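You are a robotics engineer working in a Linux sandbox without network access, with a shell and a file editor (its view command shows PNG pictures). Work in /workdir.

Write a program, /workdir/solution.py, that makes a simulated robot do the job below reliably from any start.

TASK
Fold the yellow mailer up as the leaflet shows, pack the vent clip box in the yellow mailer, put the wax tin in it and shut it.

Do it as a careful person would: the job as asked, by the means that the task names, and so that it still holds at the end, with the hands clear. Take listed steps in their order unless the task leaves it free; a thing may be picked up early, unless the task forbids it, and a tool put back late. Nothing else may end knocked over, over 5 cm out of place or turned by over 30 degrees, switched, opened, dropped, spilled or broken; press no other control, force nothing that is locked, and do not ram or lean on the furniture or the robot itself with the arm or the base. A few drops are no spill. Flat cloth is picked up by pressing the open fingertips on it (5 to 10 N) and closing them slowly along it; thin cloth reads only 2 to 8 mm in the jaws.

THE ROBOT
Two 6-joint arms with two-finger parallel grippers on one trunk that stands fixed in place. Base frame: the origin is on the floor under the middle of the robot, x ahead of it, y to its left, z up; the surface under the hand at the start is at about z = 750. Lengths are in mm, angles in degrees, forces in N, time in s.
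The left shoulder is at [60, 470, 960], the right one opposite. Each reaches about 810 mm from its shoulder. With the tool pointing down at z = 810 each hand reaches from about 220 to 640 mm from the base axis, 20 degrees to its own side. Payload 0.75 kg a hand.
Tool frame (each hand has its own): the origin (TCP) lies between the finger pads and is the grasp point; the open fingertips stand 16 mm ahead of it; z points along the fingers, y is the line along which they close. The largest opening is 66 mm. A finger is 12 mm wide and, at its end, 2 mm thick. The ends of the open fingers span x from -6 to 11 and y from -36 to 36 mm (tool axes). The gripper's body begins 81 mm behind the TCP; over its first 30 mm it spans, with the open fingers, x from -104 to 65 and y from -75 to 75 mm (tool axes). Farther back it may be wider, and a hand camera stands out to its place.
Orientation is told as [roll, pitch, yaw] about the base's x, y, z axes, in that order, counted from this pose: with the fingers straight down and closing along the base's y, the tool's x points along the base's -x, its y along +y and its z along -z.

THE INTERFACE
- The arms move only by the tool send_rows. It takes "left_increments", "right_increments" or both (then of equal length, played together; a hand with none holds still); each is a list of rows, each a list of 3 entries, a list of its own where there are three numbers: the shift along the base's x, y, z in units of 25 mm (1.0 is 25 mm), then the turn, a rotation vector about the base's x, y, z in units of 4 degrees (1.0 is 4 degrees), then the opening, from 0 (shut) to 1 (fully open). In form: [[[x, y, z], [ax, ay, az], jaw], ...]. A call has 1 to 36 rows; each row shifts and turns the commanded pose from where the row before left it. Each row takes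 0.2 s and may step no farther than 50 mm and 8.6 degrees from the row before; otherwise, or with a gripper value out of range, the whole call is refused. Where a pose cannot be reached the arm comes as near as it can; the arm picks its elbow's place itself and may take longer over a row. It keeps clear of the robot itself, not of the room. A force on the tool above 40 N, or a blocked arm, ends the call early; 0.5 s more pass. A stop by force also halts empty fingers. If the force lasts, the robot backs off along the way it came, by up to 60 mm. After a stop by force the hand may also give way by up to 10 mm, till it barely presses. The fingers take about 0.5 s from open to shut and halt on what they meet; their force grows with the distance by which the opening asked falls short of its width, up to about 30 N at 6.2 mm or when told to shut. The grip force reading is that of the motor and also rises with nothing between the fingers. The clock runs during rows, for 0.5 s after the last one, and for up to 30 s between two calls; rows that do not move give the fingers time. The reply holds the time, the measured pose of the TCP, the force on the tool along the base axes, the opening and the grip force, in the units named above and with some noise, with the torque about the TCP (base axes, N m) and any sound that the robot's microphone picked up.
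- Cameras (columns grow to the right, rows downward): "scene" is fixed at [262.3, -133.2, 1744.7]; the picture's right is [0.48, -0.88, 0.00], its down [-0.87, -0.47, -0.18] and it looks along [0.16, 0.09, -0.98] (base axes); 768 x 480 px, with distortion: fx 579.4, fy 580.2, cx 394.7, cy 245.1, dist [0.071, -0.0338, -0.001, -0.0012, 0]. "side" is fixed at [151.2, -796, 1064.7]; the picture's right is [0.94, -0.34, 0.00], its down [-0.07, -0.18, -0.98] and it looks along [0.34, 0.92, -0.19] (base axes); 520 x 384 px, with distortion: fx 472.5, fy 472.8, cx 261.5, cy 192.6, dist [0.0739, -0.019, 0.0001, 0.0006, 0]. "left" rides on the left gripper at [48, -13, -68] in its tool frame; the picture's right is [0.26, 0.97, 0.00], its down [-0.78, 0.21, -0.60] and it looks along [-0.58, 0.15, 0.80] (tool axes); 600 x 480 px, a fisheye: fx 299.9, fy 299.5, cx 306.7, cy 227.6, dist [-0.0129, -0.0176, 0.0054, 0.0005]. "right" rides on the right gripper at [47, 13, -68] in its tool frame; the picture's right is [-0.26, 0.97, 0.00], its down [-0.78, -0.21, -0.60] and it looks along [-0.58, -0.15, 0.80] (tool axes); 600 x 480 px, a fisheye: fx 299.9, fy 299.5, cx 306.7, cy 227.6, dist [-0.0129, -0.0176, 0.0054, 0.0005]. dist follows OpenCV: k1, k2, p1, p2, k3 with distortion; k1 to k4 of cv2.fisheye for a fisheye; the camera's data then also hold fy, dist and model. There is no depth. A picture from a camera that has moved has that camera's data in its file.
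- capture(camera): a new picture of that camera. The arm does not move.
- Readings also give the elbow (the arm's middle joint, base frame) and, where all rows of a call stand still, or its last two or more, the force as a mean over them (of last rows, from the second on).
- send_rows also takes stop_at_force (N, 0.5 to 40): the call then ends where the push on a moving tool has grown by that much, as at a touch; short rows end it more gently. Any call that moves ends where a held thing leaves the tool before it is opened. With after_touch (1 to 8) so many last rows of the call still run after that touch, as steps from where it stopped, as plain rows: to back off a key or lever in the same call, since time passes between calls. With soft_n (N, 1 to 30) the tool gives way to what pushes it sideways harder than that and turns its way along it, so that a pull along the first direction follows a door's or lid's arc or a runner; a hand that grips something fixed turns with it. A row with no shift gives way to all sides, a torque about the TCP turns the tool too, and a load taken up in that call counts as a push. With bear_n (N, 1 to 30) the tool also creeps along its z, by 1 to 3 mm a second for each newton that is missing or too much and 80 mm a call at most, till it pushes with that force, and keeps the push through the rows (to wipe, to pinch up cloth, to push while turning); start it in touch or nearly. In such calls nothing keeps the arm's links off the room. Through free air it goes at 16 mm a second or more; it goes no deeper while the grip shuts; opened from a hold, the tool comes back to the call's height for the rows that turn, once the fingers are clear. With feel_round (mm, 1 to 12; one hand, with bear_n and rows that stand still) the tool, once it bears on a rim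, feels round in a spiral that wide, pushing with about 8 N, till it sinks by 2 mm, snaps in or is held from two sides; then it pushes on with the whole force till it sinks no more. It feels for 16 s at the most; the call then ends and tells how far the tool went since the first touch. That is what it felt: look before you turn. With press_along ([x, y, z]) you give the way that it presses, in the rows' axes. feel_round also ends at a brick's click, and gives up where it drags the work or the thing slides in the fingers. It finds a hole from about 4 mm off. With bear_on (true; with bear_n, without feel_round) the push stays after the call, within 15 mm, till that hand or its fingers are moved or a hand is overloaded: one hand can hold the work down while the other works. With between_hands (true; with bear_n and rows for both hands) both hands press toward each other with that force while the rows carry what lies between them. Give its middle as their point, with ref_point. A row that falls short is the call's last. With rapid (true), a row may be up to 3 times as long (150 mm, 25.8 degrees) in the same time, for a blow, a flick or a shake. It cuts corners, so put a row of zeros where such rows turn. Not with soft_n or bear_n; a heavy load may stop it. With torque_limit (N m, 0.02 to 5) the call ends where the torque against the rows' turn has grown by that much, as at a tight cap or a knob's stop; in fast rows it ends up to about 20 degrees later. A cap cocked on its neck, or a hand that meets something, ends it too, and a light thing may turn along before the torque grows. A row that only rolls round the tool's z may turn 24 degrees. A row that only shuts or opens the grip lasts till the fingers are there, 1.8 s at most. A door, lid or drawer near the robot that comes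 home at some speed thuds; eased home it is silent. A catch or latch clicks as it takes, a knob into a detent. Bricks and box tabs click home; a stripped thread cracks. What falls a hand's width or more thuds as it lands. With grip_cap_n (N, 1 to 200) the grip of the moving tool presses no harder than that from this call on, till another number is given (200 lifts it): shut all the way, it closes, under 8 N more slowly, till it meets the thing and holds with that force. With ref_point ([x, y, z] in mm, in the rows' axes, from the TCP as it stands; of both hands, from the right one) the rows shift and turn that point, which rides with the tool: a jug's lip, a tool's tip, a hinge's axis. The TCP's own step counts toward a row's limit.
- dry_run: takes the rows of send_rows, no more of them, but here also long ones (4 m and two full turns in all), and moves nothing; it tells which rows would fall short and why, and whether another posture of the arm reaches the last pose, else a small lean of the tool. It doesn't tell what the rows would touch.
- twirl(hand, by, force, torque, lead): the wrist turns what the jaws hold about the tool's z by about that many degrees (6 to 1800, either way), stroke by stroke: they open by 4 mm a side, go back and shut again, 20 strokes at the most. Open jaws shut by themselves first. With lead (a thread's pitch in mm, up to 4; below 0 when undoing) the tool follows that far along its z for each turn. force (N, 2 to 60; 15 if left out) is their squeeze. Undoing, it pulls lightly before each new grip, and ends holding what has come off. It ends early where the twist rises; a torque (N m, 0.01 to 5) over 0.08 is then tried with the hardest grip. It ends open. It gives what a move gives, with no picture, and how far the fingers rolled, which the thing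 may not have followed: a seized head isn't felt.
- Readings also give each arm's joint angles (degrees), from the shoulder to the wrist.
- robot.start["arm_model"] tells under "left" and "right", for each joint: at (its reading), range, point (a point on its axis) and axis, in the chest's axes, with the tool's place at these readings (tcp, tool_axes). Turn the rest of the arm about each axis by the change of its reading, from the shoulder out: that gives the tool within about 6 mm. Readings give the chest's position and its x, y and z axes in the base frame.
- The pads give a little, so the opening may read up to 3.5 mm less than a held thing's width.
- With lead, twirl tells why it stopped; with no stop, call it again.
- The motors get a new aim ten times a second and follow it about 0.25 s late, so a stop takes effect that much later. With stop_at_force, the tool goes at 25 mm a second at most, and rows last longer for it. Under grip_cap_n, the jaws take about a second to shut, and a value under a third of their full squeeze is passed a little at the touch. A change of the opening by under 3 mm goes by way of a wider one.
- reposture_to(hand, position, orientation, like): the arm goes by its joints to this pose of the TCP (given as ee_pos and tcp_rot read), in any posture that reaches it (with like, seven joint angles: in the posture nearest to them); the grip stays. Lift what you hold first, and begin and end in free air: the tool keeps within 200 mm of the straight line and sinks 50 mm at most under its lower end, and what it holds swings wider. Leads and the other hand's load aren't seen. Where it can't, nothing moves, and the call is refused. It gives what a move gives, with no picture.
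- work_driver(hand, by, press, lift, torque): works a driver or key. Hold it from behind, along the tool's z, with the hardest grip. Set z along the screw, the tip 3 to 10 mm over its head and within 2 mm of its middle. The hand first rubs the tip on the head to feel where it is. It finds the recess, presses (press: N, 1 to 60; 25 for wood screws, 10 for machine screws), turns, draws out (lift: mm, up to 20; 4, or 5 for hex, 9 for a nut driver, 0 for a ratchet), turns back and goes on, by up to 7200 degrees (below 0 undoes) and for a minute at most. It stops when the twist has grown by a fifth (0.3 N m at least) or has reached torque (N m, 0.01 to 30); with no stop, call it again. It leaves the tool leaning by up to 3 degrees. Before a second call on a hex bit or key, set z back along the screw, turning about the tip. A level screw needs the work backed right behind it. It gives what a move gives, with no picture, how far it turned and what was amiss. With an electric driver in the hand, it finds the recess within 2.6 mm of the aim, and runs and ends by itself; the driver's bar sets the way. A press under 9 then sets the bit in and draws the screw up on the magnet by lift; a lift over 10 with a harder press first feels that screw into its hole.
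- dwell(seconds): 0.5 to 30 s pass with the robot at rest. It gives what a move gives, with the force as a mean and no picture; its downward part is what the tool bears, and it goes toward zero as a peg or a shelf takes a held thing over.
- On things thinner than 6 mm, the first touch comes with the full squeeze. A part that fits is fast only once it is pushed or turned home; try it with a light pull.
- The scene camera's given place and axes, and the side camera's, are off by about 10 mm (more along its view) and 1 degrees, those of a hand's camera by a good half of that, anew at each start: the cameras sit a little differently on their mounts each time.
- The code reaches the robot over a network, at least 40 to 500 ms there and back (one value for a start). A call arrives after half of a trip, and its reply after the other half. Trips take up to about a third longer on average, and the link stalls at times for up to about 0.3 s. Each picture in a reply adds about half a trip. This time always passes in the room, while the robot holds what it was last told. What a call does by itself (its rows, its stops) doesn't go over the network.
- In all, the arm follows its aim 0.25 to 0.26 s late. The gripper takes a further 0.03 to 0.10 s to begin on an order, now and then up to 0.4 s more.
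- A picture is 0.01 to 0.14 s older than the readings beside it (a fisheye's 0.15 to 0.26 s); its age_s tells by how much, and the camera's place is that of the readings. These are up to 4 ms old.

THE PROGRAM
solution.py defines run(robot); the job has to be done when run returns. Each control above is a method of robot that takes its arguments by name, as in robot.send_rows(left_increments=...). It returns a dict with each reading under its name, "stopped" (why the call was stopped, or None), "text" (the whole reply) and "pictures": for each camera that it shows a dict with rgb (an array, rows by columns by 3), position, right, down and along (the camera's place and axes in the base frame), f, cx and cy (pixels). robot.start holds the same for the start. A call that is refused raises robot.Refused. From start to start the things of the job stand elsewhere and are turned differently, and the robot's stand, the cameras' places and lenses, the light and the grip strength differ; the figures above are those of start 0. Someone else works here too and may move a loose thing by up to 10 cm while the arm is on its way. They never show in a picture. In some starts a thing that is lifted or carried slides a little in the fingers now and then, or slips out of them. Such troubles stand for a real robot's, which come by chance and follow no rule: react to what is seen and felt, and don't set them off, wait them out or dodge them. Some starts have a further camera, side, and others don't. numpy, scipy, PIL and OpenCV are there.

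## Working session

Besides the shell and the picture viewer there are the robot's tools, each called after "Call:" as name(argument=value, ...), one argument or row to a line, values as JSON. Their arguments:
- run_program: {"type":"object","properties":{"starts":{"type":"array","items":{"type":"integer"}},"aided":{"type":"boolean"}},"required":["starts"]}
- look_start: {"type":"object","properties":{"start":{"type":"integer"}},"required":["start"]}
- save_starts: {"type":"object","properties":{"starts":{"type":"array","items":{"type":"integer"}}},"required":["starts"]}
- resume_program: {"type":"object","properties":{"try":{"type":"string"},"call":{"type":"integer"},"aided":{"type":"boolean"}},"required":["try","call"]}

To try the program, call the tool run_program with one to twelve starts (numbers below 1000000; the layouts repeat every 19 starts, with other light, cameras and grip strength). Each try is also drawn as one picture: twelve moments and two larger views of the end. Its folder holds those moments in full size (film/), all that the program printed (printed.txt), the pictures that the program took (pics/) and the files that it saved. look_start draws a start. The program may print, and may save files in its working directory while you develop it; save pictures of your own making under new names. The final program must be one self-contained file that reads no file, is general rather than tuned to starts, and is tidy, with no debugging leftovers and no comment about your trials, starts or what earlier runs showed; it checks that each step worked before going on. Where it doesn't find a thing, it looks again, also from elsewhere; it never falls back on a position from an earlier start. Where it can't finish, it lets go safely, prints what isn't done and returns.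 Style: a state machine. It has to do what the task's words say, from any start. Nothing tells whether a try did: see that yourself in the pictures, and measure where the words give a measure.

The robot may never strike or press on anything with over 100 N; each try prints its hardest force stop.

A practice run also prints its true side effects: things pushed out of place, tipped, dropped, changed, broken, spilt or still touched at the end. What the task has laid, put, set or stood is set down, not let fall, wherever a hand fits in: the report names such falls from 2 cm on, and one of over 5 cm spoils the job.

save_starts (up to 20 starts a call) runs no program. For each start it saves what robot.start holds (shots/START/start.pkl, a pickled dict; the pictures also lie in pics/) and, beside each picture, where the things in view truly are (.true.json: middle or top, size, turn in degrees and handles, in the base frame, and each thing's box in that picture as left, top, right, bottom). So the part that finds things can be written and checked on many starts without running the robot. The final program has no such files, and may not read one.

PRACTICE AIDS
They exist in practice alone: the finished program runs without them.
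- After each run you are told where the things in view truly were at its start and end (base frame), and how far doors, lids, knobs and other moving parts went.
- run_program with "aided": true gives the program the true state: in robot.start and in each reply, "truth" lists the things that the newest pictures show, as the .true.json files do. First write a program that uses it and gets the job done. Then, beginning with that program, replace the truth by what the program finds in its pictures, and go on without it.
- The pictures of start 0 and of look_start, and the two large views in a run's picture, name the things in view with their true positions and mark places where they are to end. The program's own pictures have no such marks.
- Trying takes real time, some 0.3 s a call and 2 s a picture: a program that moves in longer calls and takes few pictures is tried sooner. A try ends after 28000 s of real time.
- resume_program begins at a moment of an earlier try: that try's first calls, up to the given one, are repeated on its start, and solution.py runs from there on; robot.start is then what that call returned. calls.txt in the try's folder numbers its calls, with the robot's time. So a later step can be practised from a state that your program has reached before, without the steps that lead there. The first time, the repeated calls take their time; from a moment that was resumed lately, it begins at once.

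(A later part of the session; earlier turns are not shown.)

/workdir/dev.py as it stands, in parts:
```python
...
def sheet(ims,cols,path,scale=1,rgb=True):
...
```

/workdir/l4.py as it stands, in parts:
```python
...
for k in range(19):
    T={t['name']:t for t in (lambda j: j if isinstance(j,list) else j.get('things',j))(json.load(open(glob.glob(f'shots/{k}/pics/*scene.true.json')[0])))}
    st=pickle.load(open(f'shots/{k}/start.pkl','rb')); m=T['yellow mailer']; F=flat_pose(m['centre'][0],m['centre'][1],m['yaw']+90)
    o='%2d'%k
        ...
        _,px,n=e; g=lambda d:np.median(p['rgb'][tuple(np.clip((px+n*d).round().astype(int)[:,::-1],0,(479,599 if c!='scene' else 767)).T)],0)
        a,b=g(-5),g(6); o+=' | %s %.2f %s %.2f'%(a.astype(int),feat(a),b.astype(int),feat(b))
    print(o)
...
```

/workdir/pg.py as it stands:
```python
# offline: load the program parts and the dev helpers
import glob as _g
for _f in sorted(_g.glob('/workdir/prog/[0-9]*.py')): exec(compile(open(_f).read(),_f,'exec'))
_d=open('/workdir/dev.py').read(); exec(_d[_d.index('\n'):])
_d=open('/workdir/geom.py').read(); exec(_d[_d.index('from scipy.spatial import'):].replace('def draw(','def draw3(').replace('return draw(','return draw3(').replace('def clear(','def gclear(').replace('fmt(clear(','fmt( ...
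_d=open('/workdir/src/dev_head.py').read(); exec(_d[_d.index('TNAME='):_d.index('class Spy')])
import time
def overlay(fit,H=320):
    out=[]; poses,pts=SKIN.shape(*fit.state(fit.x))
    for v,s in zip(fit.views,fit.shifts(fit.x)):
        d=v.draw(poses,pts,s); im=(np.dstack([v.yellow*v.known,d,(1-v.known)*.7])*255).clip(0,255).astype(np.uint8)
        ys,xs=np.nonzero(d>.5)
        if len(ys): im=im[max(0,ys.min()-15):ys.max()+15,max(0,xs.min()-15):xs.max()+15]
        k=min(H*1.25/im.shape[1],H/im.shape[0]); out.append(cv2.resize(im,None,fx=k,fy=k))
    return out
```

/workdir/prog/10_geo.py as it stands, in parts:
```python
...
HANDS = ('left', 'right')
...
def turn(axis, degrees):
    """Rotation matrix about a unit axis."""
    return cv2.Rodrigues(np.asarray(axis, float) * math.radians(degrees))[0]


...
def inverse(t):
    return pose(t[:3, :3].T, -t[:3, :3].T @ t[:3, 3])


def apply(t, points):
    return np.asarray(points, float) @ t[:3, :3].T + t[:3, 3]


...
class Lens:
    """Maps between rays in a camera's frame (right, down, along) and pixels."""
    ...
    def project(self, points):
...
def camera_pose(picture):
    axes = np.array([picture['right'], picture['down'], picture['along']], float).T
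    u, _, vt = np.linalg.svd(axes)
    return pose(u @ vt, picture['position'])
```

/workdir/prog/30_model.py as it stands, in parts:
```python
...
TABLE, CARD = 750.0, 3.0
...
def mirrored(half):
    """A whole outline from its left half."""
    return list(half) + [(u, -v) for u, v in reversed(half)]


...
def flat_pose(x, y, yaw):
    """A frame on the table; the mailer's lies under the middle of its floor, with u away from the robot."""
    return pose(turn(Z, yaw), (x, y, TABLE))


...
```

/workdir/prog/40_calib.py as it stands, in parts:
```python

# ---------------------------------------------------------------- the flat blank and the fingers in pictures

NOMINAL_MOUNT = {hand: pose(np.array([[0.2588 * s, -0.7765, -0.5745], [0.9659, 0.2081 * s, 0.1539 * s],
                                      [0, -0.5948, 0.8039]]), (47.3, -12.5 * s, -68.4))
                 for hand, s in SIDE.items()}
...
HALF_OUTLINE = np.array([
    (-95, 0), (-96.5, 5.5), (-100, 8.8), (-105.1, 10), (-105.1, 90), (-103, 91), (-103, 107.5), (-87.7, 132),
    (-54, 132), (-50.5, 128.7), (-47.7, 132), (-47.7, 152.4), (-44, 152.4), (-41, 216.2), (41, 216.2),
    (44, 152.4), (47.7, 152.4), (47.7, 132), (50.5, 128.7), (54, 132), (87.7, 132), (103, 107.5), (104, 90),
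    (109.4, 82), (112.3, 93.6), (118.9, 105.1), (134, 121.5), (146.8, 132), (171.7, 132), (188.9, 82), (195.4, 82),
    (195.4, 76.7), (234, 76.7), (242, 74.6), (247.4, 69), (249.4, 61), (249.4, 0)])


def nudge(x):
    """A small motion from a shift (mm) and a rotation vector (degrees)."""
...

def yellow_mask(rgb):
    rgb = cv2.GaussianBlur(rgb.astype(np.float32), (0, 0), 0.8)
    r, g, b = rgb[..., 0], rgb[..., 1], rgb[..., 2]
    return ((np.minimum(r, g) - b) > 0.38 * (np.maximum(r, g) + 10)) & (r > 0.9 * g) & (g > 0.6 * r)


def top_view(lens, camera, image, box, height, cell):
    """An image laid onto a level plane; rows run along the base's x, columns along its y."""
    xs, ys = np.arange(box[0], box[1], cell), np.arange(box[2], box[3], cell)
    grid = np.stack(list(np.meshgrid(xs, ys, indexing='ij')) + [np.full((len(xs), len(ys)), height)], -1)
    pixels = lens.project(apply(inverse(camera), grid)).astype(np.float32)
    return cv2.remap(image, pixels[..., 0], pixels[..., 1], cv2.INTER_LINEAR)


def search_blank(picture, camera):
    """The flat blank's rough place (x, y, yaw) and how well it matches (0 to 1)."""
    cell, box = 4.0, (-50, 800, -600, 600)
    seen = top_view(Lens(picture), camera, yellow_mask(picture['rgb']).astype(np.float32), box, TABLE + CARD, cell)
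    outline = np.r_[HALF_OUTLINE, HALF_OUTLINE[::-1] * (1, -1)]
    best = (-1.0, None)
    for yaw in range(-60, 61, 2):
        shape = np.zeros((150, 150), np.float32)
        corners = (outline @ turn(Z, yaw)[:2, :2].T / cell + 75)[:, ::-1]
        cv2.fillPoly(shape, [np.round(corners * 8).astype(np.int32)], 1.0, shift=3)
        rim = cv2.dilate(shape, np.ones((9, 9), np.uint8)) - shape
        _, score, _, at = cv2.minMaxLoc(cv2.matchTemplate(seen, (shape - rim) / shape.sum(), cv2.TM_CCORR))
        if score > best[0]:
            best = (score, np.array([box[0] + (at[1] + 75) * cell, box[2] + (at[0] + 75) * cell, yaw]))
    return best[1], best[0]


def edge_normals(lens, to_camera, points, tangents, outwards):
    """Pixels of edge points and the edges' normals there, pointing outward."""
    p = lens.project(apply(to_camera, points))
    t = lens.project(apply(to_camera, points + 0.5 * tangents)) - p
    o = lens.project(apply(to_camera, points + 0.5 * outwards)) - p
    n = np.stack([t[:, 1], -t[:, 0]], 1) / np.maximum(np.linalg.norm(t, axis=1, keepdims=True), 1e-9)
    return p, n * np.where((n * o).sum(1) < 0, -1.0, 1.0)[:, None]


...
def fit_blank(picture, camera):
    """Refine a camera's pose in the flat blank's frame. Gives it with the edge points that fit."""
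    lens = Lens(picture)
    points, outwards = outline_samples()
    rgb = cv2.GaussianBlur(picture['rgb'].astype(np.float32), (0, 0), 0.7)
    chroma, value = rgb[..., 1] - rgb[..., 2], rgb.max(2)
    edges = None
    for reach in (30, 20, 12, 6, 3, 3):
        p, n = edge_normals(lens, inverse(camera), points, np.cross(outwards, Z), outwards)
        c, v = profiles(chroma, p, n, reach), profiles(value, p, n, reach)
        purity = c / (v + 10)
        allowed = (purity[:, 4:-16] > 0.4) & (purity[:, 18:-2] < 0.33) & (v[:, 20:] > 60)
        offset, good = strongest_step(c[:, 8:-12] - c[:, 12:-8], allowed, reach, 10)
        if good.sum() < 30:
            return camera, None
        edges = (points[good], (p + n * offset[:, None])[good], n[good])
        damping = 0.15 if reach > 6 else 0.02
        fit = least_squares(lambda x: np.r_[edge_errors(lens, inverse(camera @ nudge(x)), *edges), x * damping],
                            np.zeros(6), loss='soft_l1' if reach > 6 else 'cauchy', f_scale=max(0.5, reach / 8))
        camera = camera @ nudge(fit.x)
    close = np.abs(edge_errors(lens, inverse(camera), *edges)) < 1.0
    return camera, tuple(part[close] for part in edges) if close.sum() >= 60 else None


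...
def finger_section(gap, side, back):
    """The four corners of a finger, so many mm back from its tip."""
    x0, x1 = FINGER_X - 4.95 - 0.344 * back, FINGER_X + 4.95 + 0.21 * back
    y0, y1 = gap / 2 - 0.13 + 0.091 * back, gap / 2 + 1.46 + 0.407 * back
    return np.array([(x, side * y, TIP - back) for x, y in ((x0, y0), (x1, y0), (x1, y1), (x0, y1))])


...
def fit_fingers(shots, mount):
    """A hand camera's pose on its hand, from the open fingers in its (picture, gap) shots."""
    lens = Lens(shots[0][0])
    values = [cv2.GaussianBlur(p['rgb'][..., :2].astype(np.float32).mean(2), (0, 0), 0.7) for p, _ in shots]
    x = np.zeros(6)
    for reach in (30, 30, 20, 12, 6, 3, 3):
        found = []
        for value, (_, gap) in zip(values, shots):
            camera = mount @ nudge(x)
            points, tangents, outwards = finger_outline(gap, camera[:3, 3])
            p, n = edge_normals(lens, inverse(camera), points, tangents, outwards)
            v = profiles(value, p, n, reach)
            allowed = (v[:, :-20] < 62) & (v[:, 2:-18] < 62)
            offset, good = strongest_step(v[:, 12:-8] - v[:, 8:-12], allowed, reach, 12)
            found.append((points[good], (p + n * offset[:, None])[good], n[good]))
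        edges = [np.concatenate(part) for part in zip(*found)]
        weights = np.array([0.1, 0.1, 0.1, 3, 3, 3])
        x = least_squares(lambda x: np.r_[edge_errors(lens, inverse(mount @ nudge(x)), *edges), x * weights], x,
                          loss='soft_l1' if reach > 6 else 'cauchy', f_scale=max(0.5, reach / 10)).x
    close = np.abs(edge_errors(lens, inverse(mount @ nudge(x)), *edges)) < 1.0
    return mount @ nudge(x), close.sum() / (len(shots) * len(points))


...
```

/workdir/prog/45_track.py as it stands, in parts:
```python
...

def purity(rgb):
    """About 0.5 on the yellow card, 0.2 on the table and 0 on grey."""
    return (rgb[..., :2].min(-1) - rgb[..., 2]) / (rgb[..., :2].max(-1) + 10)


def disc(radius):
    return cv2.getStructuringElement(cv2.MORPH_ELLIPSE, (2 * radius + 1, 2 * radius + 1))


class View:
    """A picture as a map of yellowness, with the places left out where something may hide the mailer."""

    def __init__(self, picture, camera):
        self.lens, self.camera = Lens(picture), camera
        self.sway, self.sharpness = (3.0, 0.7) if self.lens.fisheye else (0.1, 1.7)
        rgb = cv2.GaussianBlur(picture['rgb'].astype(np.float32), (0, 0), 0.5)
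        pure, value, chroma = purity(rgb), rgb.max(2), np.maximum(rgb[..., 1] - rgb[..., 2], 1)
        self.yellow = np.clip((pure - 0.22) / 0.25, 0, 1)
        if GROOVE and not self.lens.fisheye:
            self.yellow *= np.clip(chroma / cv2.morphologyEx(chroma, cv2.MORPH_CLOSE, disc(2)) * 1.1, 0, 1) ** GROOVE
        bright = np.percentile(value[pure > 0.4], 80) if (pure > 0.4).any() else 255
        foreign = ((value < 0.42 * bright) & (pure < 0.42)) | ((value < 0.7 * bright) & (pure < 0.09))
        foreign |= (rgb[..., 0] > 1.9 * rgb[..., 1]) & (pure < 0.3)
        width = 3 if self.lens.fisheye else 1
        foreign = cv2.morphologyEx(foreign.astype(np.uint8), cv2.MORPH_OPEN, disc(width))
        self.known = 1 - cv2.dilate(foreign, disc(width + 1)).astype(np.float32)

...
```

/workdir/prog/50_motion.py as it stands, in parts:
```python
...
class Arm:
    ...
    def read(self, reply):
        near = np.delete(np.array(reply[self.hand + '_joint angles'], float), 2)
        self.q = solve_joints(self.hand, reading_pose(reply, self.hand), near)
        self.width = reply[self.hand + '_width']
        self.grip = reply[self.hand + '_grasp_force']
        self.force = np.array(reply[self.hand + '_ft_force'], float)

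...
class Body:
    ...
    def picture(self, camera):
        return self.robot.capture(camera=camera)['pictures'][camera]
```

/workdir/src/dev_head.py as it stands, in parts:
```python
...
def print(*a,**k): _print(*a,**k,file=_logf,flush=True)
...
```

View /workdir/pics/a.png

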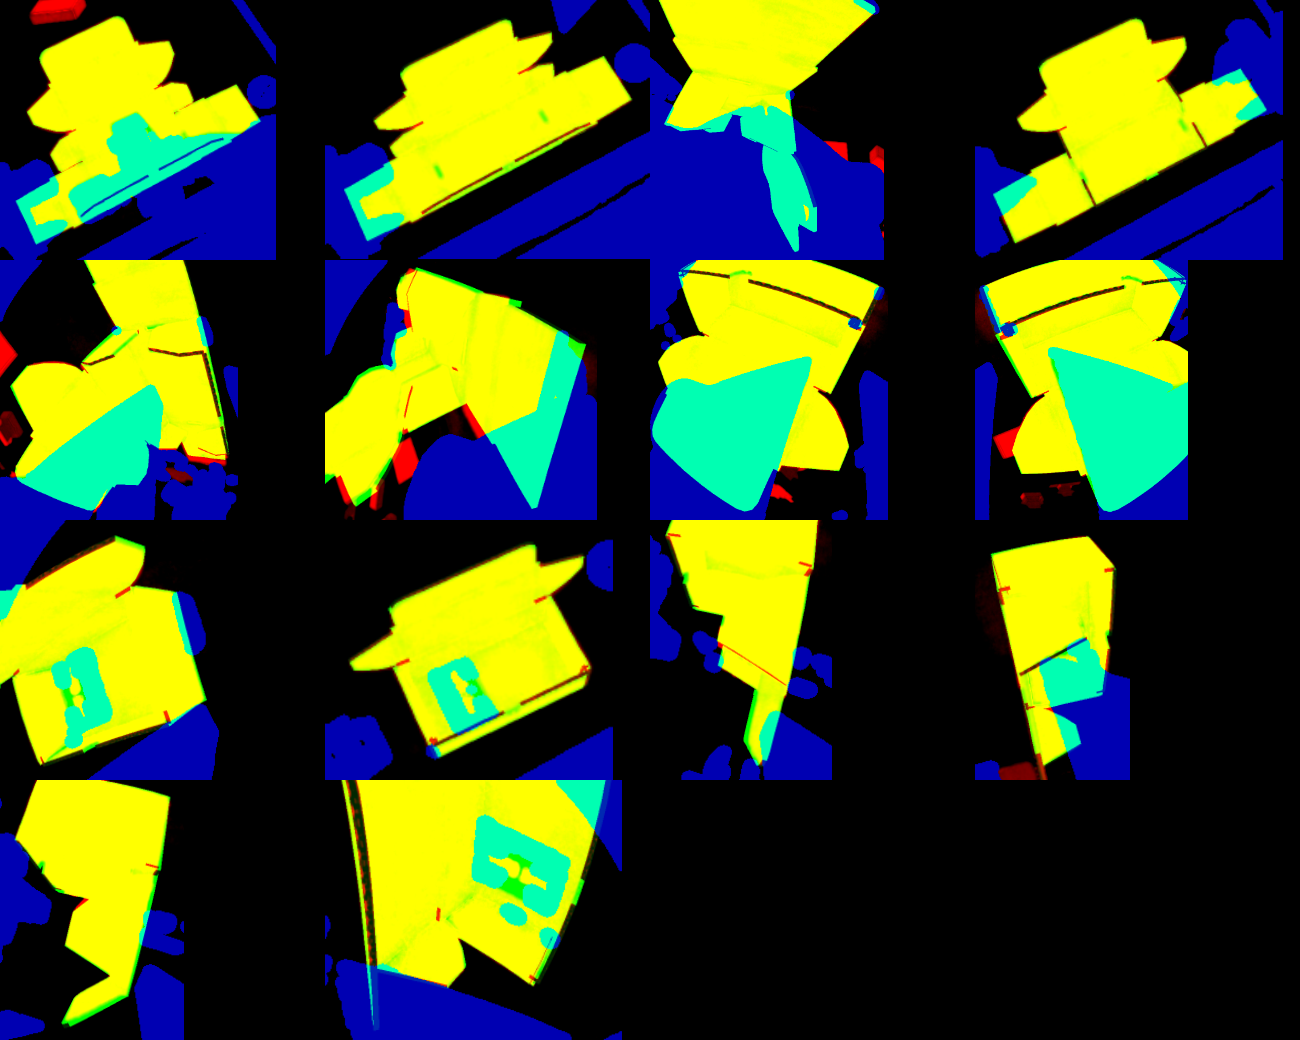

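```bash
cd /workdir/prog && python3 - <<'E'
s=open('40_calib.py').read()
a=s.index('def yellow_mask'); b=s.index('def top_view')
s=s[:a]+'''def purity(rgb):
    """About 0.5 on the yellow card, 0.2 on the table and 0 on grey."""
    return (rgb[..., :2].min(-1) - rgb[..., 2]) / (rgb[..., :2].max(-1) + 10)


def smoothed(picture, sigma):
    return cv2.GaussianBlur(picture['rgb'].astype(np.float32), (0, 0), sigma)


def disc(radius):
    return cv2.getStructuringElement(cv2.MORPH_ELLIPSE, (2 * radius + 1, 2 * radius + 1))


'''+s[b:]
a=s.index('def search_blank'); b=s.index('def edge_normals')
s=s[:a]+'''def match_outline(seen, box, cell, outline, yaws, rim):
    """The place (x, y, yaw) where an outline best fits a top view that is 1 on the thing, and the score."""
    half = int((np.linalg.norm(outline, axis=1).max() + rim) / cell) + 1
    seen = cv2.copyMakeBorder(seen, half, half, half, half, cv2.BORDER_CONSTANT)
    best = (-np.inf, None)
    for yaw in yaws:
        corners = (outline @ turn(Z, yaw)[:2, :2].T / cell + half + 0.375)[:, ::-1]
        fine = cv2.fillPoly(np.zeros((8 * half + 4,) * 2, np.float32), [np.round(corners * 4).astype(np.int32)], 1.0)
        shape = cv2.resize(fine, (2 * half + 1,) * 2, interpolation=cv2.INTER_AREA)
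        ring = cv2.dilate(shape, disc(round(rim / cell))) - shape
        _, score, _, at = cv2.minMaxLoc(cv2.matchTemplate(seen, (shape - ring) / shape.sum(), cv2.TM_CCORR))
        if score > best[0]:
            best = (score, np.array([box[0] + at[1] * cell, box[2] + at[0] * cell, yaw]))
    return best[1], best[0]


def search_blank(picture, camera):
    """The flat blank's rough place and how well it matches (0 to 1)."""
    yellow = (purity(smoothed(picture, 0.8)) > 0.38).astype(np.float32)
    seen = top_view(Lens(picture), camera, yellow, WORKSPACE, TABLE + CARD, 4.0)
    return match_outline(seen, WORKSPACE, 4.0, BLANK, range(-60, 61, 2), 16)


'''+s[b:]
s=s.replace("""(249.4, 61), (249.4, 0)])
""","""(249.4, 61), (249.4, 0)])
BLANK = np.r_[HALF_OUTLINE, HALF_OUTLINE[::-1] * (1, -1)]
WORKSPACE = (160, 700, -480, 480)
""")
s=s.replace("rgb = cv2.GaussianBlur(picture['rgb'].astype(np.float32), (0, 0), 0.7)","rgb = smoothed(picture, 0.7)").replace("purity = c / (v + 10)","pure = c / (v + 10)").replace("(purity[:, 4:-16] > 0.4) & (purity[:, 18:-2] < 0.33)","(pure[:, 4:-16] > 0.4) & (pure[:, 18:-2] < 0.33)")
s=s.replace("values = [cv2.GaussianBlur(p['rgb'][..., :2].astype(np.float32).mean(2), (0, 0), 0.7) for p, _ in shots]","values = [smoothed(picture, 0.7)[..., :2].mean(2) for picture, _ in shots]")
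open('40_calib.py','w').write(s)
s=open('45_track.py').read()
a=s.index('def purity'); b=s.index('class View')
s=s[:a]+s[b:]
s=s.replace("rgb = cv2.GaussianBlur(picture['rgb'].astype(np.float32), (0, 0), 0.5)","rgb = smoothed(picture, 0.5)")
open('45_track.py','w').write(s)
E
cat > 47_things.py <<'E'


# ---------------------------------------------------------------- the table and the two things to pack

THICKNESS = 17.0


class Thing:
    """A thing to pack: its outline, the width at which it is gripped, and its berth across the mailer."""

    def __init__(self, name, outline, width, berth):
        self.name, self.outline, self.width, self.berth = name, np.array(outline, float), width, berth
        self.round = len(outline) > 4

    def showing(self, rgb):
        """A top view in mm that is 1 on the thing's colours; the print on the box counts double."""
        r, g, b = rgb.transpose(2, 0, 1)
        if self.round:
            plain = (r > 1.9 * g + 5) & (g < 1.5 * b + 10)
        else:
            plain = (rgb.max(2) < 0.45 * np.percentile(rgb.max(2), 85)) & (purity(rgb) < 0.36) & (r < 1.9 * g + 5)
        whole = cv2.morphologyEx(plain.astype(np.float32), cv2.MORPH_CLOSE, disc(8))
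        return whole if self.round else whole * (1 + 0.7 * (purity(rgb) > 0.4))

    def find(self, picture, camera, box, foot, hidden=None):
        """The thing's place (x, y, yaw) within box with its foot at this height, or None."""
        lens, cell, height = Lens(picture), 1.5, foot + THICKNESS - 5
        known = np.ones(picture['rgb'].shape[:2], np.float32) if hidden is None else 1 - hidden
        known = top_view(lens, camera, known, box, height, cell)
        rgb = top_view(lens, camera, smoothed(picture, 0.5), box, height, cell)
        rgb[known < 0.99] = np.percentile(rgb.max(2), 85)
        seen = self.showing(rgb) * known + 0.35 * (1 - known)
        place, score = match_outline(seen, box, cell, self.outline, [0] if self.round else range(-90, 90, 2), 7)
        self.score = score
        return place if score > 0.68 else None


BOX = Thing('vent clip box', mirrored([(-35, 23), (35, 23)]), 46, 31)
TIN = Thing('wax tin', [27 * turn(Z, angle)[:2, 0] for angle in range(0, 360, 10)], 54, -27)


def around(point, reach):
    return (point[0] - reach, point[0] + reach, point[1] - reach, point[1] + reach)


def finger_mask(picture, mount, gap):
    """Where a hand's own fingers, and the dark rim of its lens, are in its picture."""
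    lens = Lens(picture)
    rows, columns = np.indices(picture['rgb'].shape[:2])
    mask = (np.hypot(columns - lens.c[0], rows - lens.c[1]) > 300).astype(np.float32)
    for side in (1, -1):
        for back in range(0, 72, 6):
            corners = np.r_[finger_section(gap, side, back), finger_section(gap, side, back + 6)]
            cv2.fillConvexPoly(mask, cv2.convexHull(lens.project(apply(inverse(mount), corners)).astype(np.int32)), 1.0)
    return cv2.dilate(mask, disc(4))


class Table:
    """The table as the scene camera shows it: its front edge and the room that is free on it."""
    CELL = 2.0

    def __init__(self, picture, camera, frame):
        rgb = top_view(Lens(picture), camera, smoothed(picture, 0.5), WORKSPACE, TABLE, self.CELL)
        pure, value = purity(rgb), rgb.max(2)
        blank = self.covered([apply(frame, np.c_[BLANK, np.zeros(len(BLANK))])[:, :2]])
        beside = (cv2.dilate(blank, disc(12)) > cv2.dilate(blank, disc(4)))
        level = np.median(value[beside])
        self.bare = (np.abs(pure - np.median(pure[beside])) < 0.07) & (value > 0.55 * level)
        self.bare |= cv2.dilate(blank, disc(4)) > 0
        edges = []
        for column in range(120, 360):
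            v = value[10:80, column]
            drop = (v[4:] - v[:-4]) / (v[4:] + 1)
            steps = np.flatnonzero((drop[1:-1] > 0.1) & (drop[1:-1] >= drop[:-2]) & (drop[1:-1] > drop[2:])) + 1
            if len(steps) and self.bare[steps[-1] + 14:80, column].all() and not blank[steps[-1] + 6:steps[-1] + 18, column].any():
                a, b, c = drop[steps[-1] - 1:steps[-1] + 2]
                edges.append(WORKSPACE[0] + (steps[-1] + 12 + 0.5 * (a - c) / (a - 2 * b + c)) * self.CELL)
        self.edges=edges
        self.edge = np.median(edges) if len(edges) > 20 else None

    def cells(self, points):
        return np.round((np.asarray(points)[..., :2] - (WORKSPACE[0], WORKSPACE[2])) / self.CELL).astype(np.int32)

    def covered(self, outlines):
        mask = np.zeros(self.cells((WORKSPACE[1], WORKSPACE[3])), np.uint8)
        for outline in outlines:
            cv2.fillPoly(mask, [self.cells(outline)[:, ::-1].copy()], 1)
        return mask

    def distance(self, taken):
        """For each cell, the distance in mm to the nearest that is taken."""
        return cv2.distanceTransform((taken == 0).astype(np.uint8), cv2.DIST_L2, 5) * self.CELL
E
cd .. && cat > k2.py <<'E'
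exec(open('pg.py').read())
np.set_printoptions(precision=1); ims=[]
for k in range(19):
    T={t['name']:t for t in (lambda j: j if isinstance(j,list) else j.get('things',j))(json.load(open(glob.glob(f'shots/{k}/pics/*scene.true.json')[0])))}
    st=pickle.load(open(f'shots/{k}/start.pkl','rb')); p=st['pictures']['scene']
    m=T['yellow mailer']; F=flat_pose(m['centre'][0],m['centre'][1],m['yaw']+90)
    pl,sc=search_blank(p,camera_pose(p))
    cam,e=fit_blank(p,inverse(flat_pose(*pl))@camera_pose(p)); cam=F@cam
    tb=Table(p,cam,F); o='%2d %.2f edge %s n%d'%(k,sc,tb.edge and round(tb.edge,1),len(tb.edges))
    for th in(BOX,TIN):
        t0=time.time(); q=th.find(p,cam,(250,660,-420,420),TABLE); t=T[th.name]
        o+=' | %s %.2f %s %.1fs'%(th.name[:3],th.score,None if q is None else np.r_[q[:2]-t['centre'][:2],0 if th.round else (q[2]-t['yaw']+90)%180-90],time.time()-t0)
    for h in HANDS:
        p=st['pictures'][h]; cam,e=fit_blank(p,inverse(F)@camera_pose(p))
        for th in(BOX,TIN):
            t=T[th.name]
            if e and (h=='left')==(th is BOX):
                q=th.find(p,F@cam,around(t['centre'],130),TABLE,finger_mask(p,NOMINAL_MOUNT[h],66)); o+=' | %s %.2f %s'%(h[0],th.score,None if q is None else np.r_[q[:2]-t['centre'][:2],0 if th.round else (q[2]-t['yaw']+90)%180-90])
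    print(o); ims.append(tb.bare[::-1,::-1].astype(np.uint8)*255)
sheet(ims[:12],4,'pics/a.png',0.6)
E
python3 k2.py
```

```text
Traceback (most recent call last):
  File "/workdir/k2.py", line 11, in <module>
    t0=time.time(); q=th.find(p,cam,(250,660,-420,420),TABLE); t=T[th.name]
                      ~~~~~~~^^^^^^^^^^^^^^^^^^^^^^^^^^^^^^^^
  File "/workdir/prog/47_things.py", line 33, in find
    place, score = match_outline(seen, box, cell, self.outline, [0] if self.round else range(-90, 90, 2), 7)
                   ~~~~~~~~~~~~~^^^^^^^^^^^^^^^^^^^^^^^^^^^^^^^^^^^^^^^^^^^^^^^^^^^^^^^^^^^^^^^^^^^^^^^^^^^^
  File "/workdir/prog/40_calib.py", line 69, in match_outline
    _, score, _, at = cv2.minMaxLoc(cv2.matchTemplate(seen, (shape - ring) / shape.sum(), cv2.TM_CCORR))
                                    ~~~~~~~~~~~~~~~~~^^^^^^^^^^^^^^^^^^^^^^^^^^^^^^^^^^^^^^^^^^^^^^^^^^
cv2.error: OpenCV(4.12.0) /io/opencv/modules/imgproc/src/templmatch.cpp:1168: error: (-215:Assertion failed) (depth == CV_8U || depth == CV_32F) && type == _templ.type() && _img.dims() <= 2 in function 'matchTemplate'
```

View /workdir/pics/a.png

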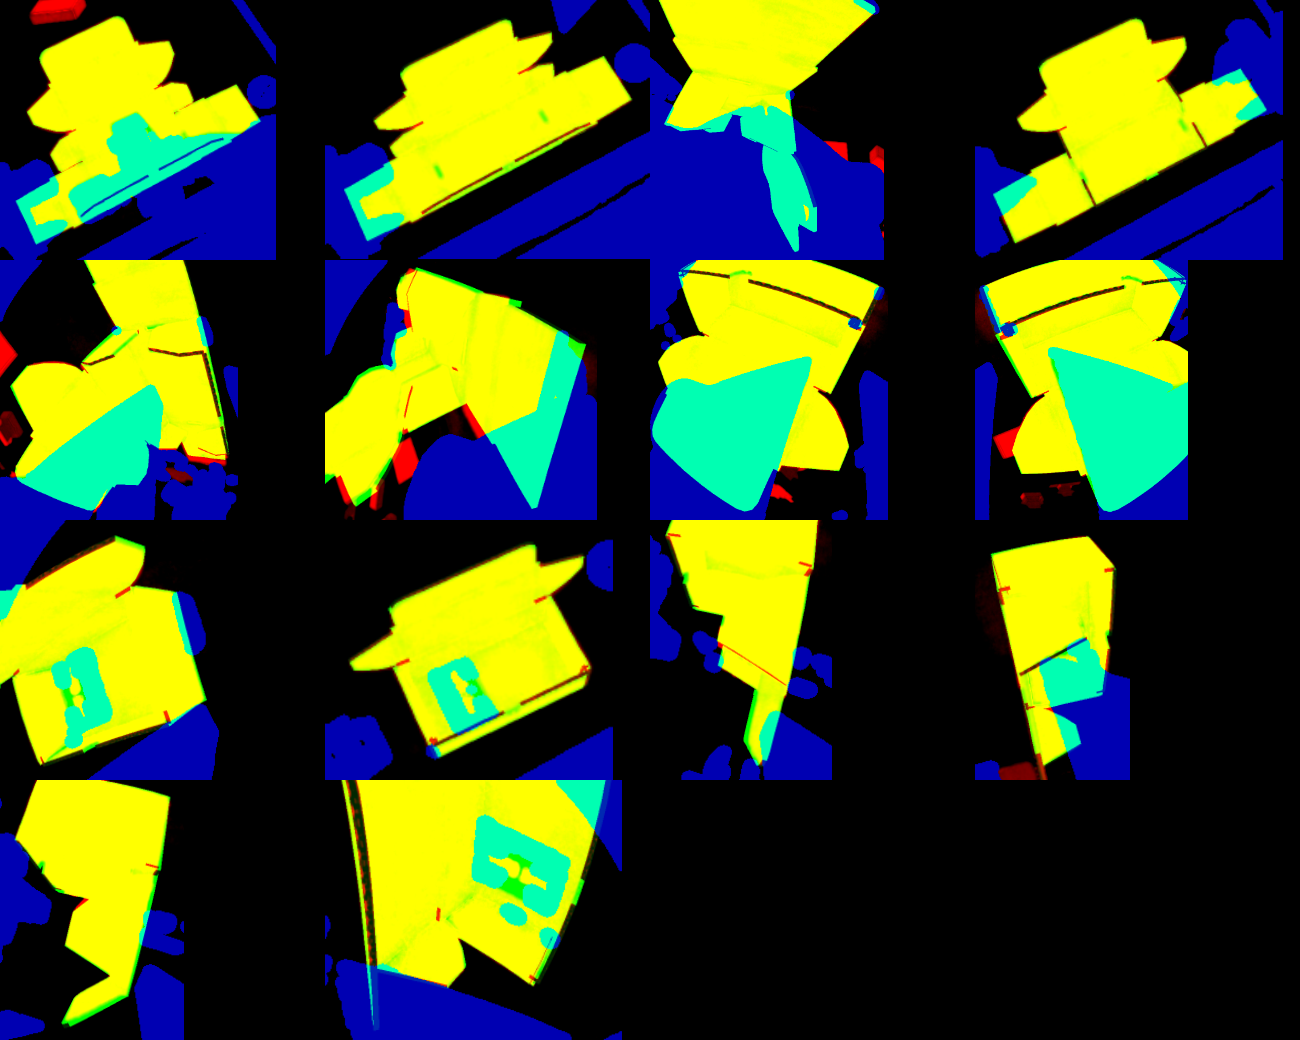

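```bash
cd /workdir && sed -i 's/seen = cv2.copyMakeBorder(seen, half/seen = cv2.copyMakeBorder(seen.astype(np.float32), half/' prog/40_calib.py && python3 k2.py
```

```text
 0 0.71 edge 255.0 n38 | ven 0.74 [-186.5  156.   -15. ] 1.0s | wax 0.96 [2.5 0.  0. ] 0.1s | l 0.96 [-2.5  0.5  1. ] | r 0.83 [3.5 0.5 0. ]
 1 0.96 edge 254.6 n76 | ven 0.81 [-3. -6.  0.] 0.9s | wax 0.94 [1. 2. 0.] 0.1s | l 0.94 [-4. -4.  0.]
 2 0.96 edge 253.2 n88 | ven 0.87 [-1.5 -8.5 -2. ] 0.8s | wax 0.94 [ 1.  -1.5  0. ] 0.1s | l 1.03 [3.5 0.5 0. ]
 3 0.97 edge 253.2 n87 | ven 1.05 [-1.5  1.  -1. ] 0.9s | wax 0.87 [0. 1. 0.] 0.2s | r 0.90 [ 0.5 -1.   0. ]
 4 0.90 edge 251.8 n100 | ven 0.90 [-0.5 -2.  -1. ] 0.9s | wax 0.93 [-2.   0.5  0. ] 0.1s | l 1.03 [ 3.5  0.5 -1. ] | r 0.86 [-2.5 -1.   0. ]
 5 0.95 edge 253.2 n96 | ven 0.71 [ 0.5  0.5 -3. ] 0.8s | wax 0.68 [-0.5 -1.5  0. ] 0.1s | l 0.98 [-1.   0.5 -3. ] | r 0.95 [ 0.5 -1.   0. ]
 6 0.68 edge 255.1 n60 | ven 1.01 [-1. -3.  1.] 0.8s | wax 0.95 [ 1.5 -1.   0. ] 0.1s | l 0.97 [-5.5  0.5  1. ] | r 0.90 [ 2. -1.  0.]
 7 0.95 edge 253.6 n136 | ven 0.90 [-4. -6.  3.] 0.8s | wax 0.94 [2.  0.5 0. ] 0.1s | l 0.97 [-1. -1.  3.]
 8 0.93 edge 250.0 n106 | ven 0.77 [ 175.  -553.5   51. ] 0.8s | wax 0.91 [4. 2. 0.] 0.1s | l 0.84 [-7.  -2.5  1. ] | r 0.90 [5. 2. 0.]
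 9 0.75 edge 254.5 n53 | ven 0.80 [ 277.5 -347.5   54. ] 1.0s | wax 0.95 [3. 0. 0.] 0.1s | l 1.06 [-2.5  0.5  0. ] | r 0.80 [3.5 0.5 0. ]
10 0.96 edge 255.1 n170 | ven 1.00 [ 2.5 -2.5 -1. ] 0.9s | wax 0.94 [ 1. -1.  0.] 0.2s | l 0.95 [ 3.5  0.5 -1. ]
11 0.71 edge 253.4 n68 | ven 0.71 [ 147.  -348.5   -4. ] 1.1s | wax 0.55 None 0.1s | l 0.91 [ 2. -1. -2.] | r 0.88 [ 0.5 -1.   0. ]
12 0.92 edge 254.1 n111 | ven 0.95 [-1.  -0.5  1. ] 1.0s | wax 0.02 None 0.2s | l 0.92 [0.5 0.5 1. ] | r 0.93 [ 0.5 -1.   0. ]
13 0.90 edge 256.9 n145 | ven 0.88 [-2.  -1.5  0. ] 0.9s | wax 0.95 [2. 1. 0.] 0.1s | l 0.95 [-1.   0.5  4. ] | r 0.91 [ 2. -1.  0.]
14 0.91 edge 252.4 n110 | ven 0.72 [155. 114. -16.] 0.8s | wax 0.50 None 0.1s | l 1.04 [-1.   0.5 -2. ] | r 0.91 [ 0.5 -1.   0. ]
15 0.92 edge 256.3 n109 | ven 0.81 [-1.5 -1.   6. ] 0.7s | wax 0.93 [2.5 1.  0. ] 0.1s | l 1.02 [-4.  2.  0.] | r 0.91 [3.5 0.5 0. ]
16 0.87 edge 254.0 n81 | ven 1.01 [-1.5  3.   0. ] 0.8s | wax 0.44 None 0.1s | l 0.81 [-7.   3.5 12. ] | r 0.73 [0.5 3.5 0. ]
17 0.80 edge 252.3 n119 | ven 0.80 [0.5 0.  1. ] 0.8s | wax 0.77 [4.5 0.  0. ] 0.1s | l 0.96 [-8.5 -2.5  1. ] | r 0.87 [5.  0.5 0. ]
18 0.93 edge 254.9 n28 | ven 1.00 [ 0.5 -3.   2. ] 0.8s | wax 0.96 [-1. -1.  0.] 0.1s | l 0.99 [ 3.5 -2.5  2. ] | r 0.96 [-1. -1.  0.]
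```

```bash
cd /workdir && cat > k3.py <<'E'
exec(open('pg.py').read())
np.set_printoptions(precision=1,linewidth=220); ims=[]
print('x      ',np.arange(238,264,1.5).astype(int))
for k in (0,1,3,5,8,10,13,15):
    T={t['name']:t for t in (lambda j: j if isinstance(j,list) else j.get('things',j))(json.load(open(glob.glob(f'shots/{k}/pics/*scene.true.json')[0])))}
    st=pickle.load(open(f'shots/{k}/start.pkl','rb'))
    m=T['yellow mailer']; F=flat_pose(m['centre'][0],m['centre'][1],m['yaw']+90)
    for c in ('scene','left','right'):
        p=st['pictures'][c]; cam,e=fit_blank(p,inverse(F)@camera_pose(p))
        if not e: continue
        cam=F@cam; rgb=top_view(Lens(p),cam,smoothed(p,.4),(238,264,-240,240),TABLE,1.5); v=rgb.max(2); ok=(purity(rgb).max(0)<.3)&(v[-1]>100)
        if ok.sum()>10: print(k,c[0],'x%3d'%cam[0,3],np.median(v[:,ok]/v[-1,ok]*100,1).round().astype(int))
        if k in(5,13): ims.append(top_view(Lens(p),cam,p['rgb'],(215,290,-200,200),TABLE,.5)[::-1,::-1])
sheet(ims,2,'pics/a.png')
E
python3 k3.py
```

```text
x       [238 239 241 242 244 245 247 248 250 251 253 254 256 257 259 260 262 263]
0 s x258 [ 77  76  77  77  77  76  76  76  76  76  77  82  94 102 103 102 101 100]
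0 l x222 [ 66  65  63  61  60  59  58  57  55  57  65  81  94  99 101 101 100 100]
0 r x219 [ 60  58  56  54  52  48  46  48  47  48  58  76  91 100 101 101 100 100]
1 s x162 [ 42  41  40  40  39  38  36  32  34  36  39  57  80  98 101 100 100 100]
1 l x272 [ 52  55  57  59  60  61  62  62  63  64  71  93 100  99  99 100 100 100]
3 s x 88 [ 42  42  42  42  42  42  42  42  46  57  67  78  91  99 100 100 100 100]
3 r x278 [ 16  17  19  21  25  29  33  37  41  45  48  56  85 100 100 100 100 100]
5 s x125 [ 37  37  37  37  37  38  38  38  38  48  62  77  94 101 101 100 100 100]
5 l x315 [  0   0   0   0   0   0   0   0   0   0   0   0  47 100 100 100 100 100]
5 r x268 [ 57  57  59  59  60  60  61  61  61  62  65  77  92  99 100 100 100 100]
8 s x 35 [ 39  39  39  39  38  38  43  58  69  73  83  96 100 100 100 100 100 100]
8 l x299 [ 42  42  42  42  42  42  42  41  42  50  75  95  99 100 100 100 100 100]
10 s x519 [ 32  32  31  30  28  27  26  23  24  22  33  52  84 101 101 100 100 100]
13 s x237 [ 52  52  52  52  53  52  52  53  53  53  53  57  74  97 101 100 100 100]
13 r x270 [  0   1  22  23  24  44  51  52  53  53  54  62  81  96 100 100 100 100]
15 s x241 [ 53  53  53  52  52  52  52  53  53  53  53  55  72  92 101 101 100 100]
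15 r x307 [ 52  49  46  46  46  46  46  46  46  46  46  46  56  87 100 100 100 100]
```

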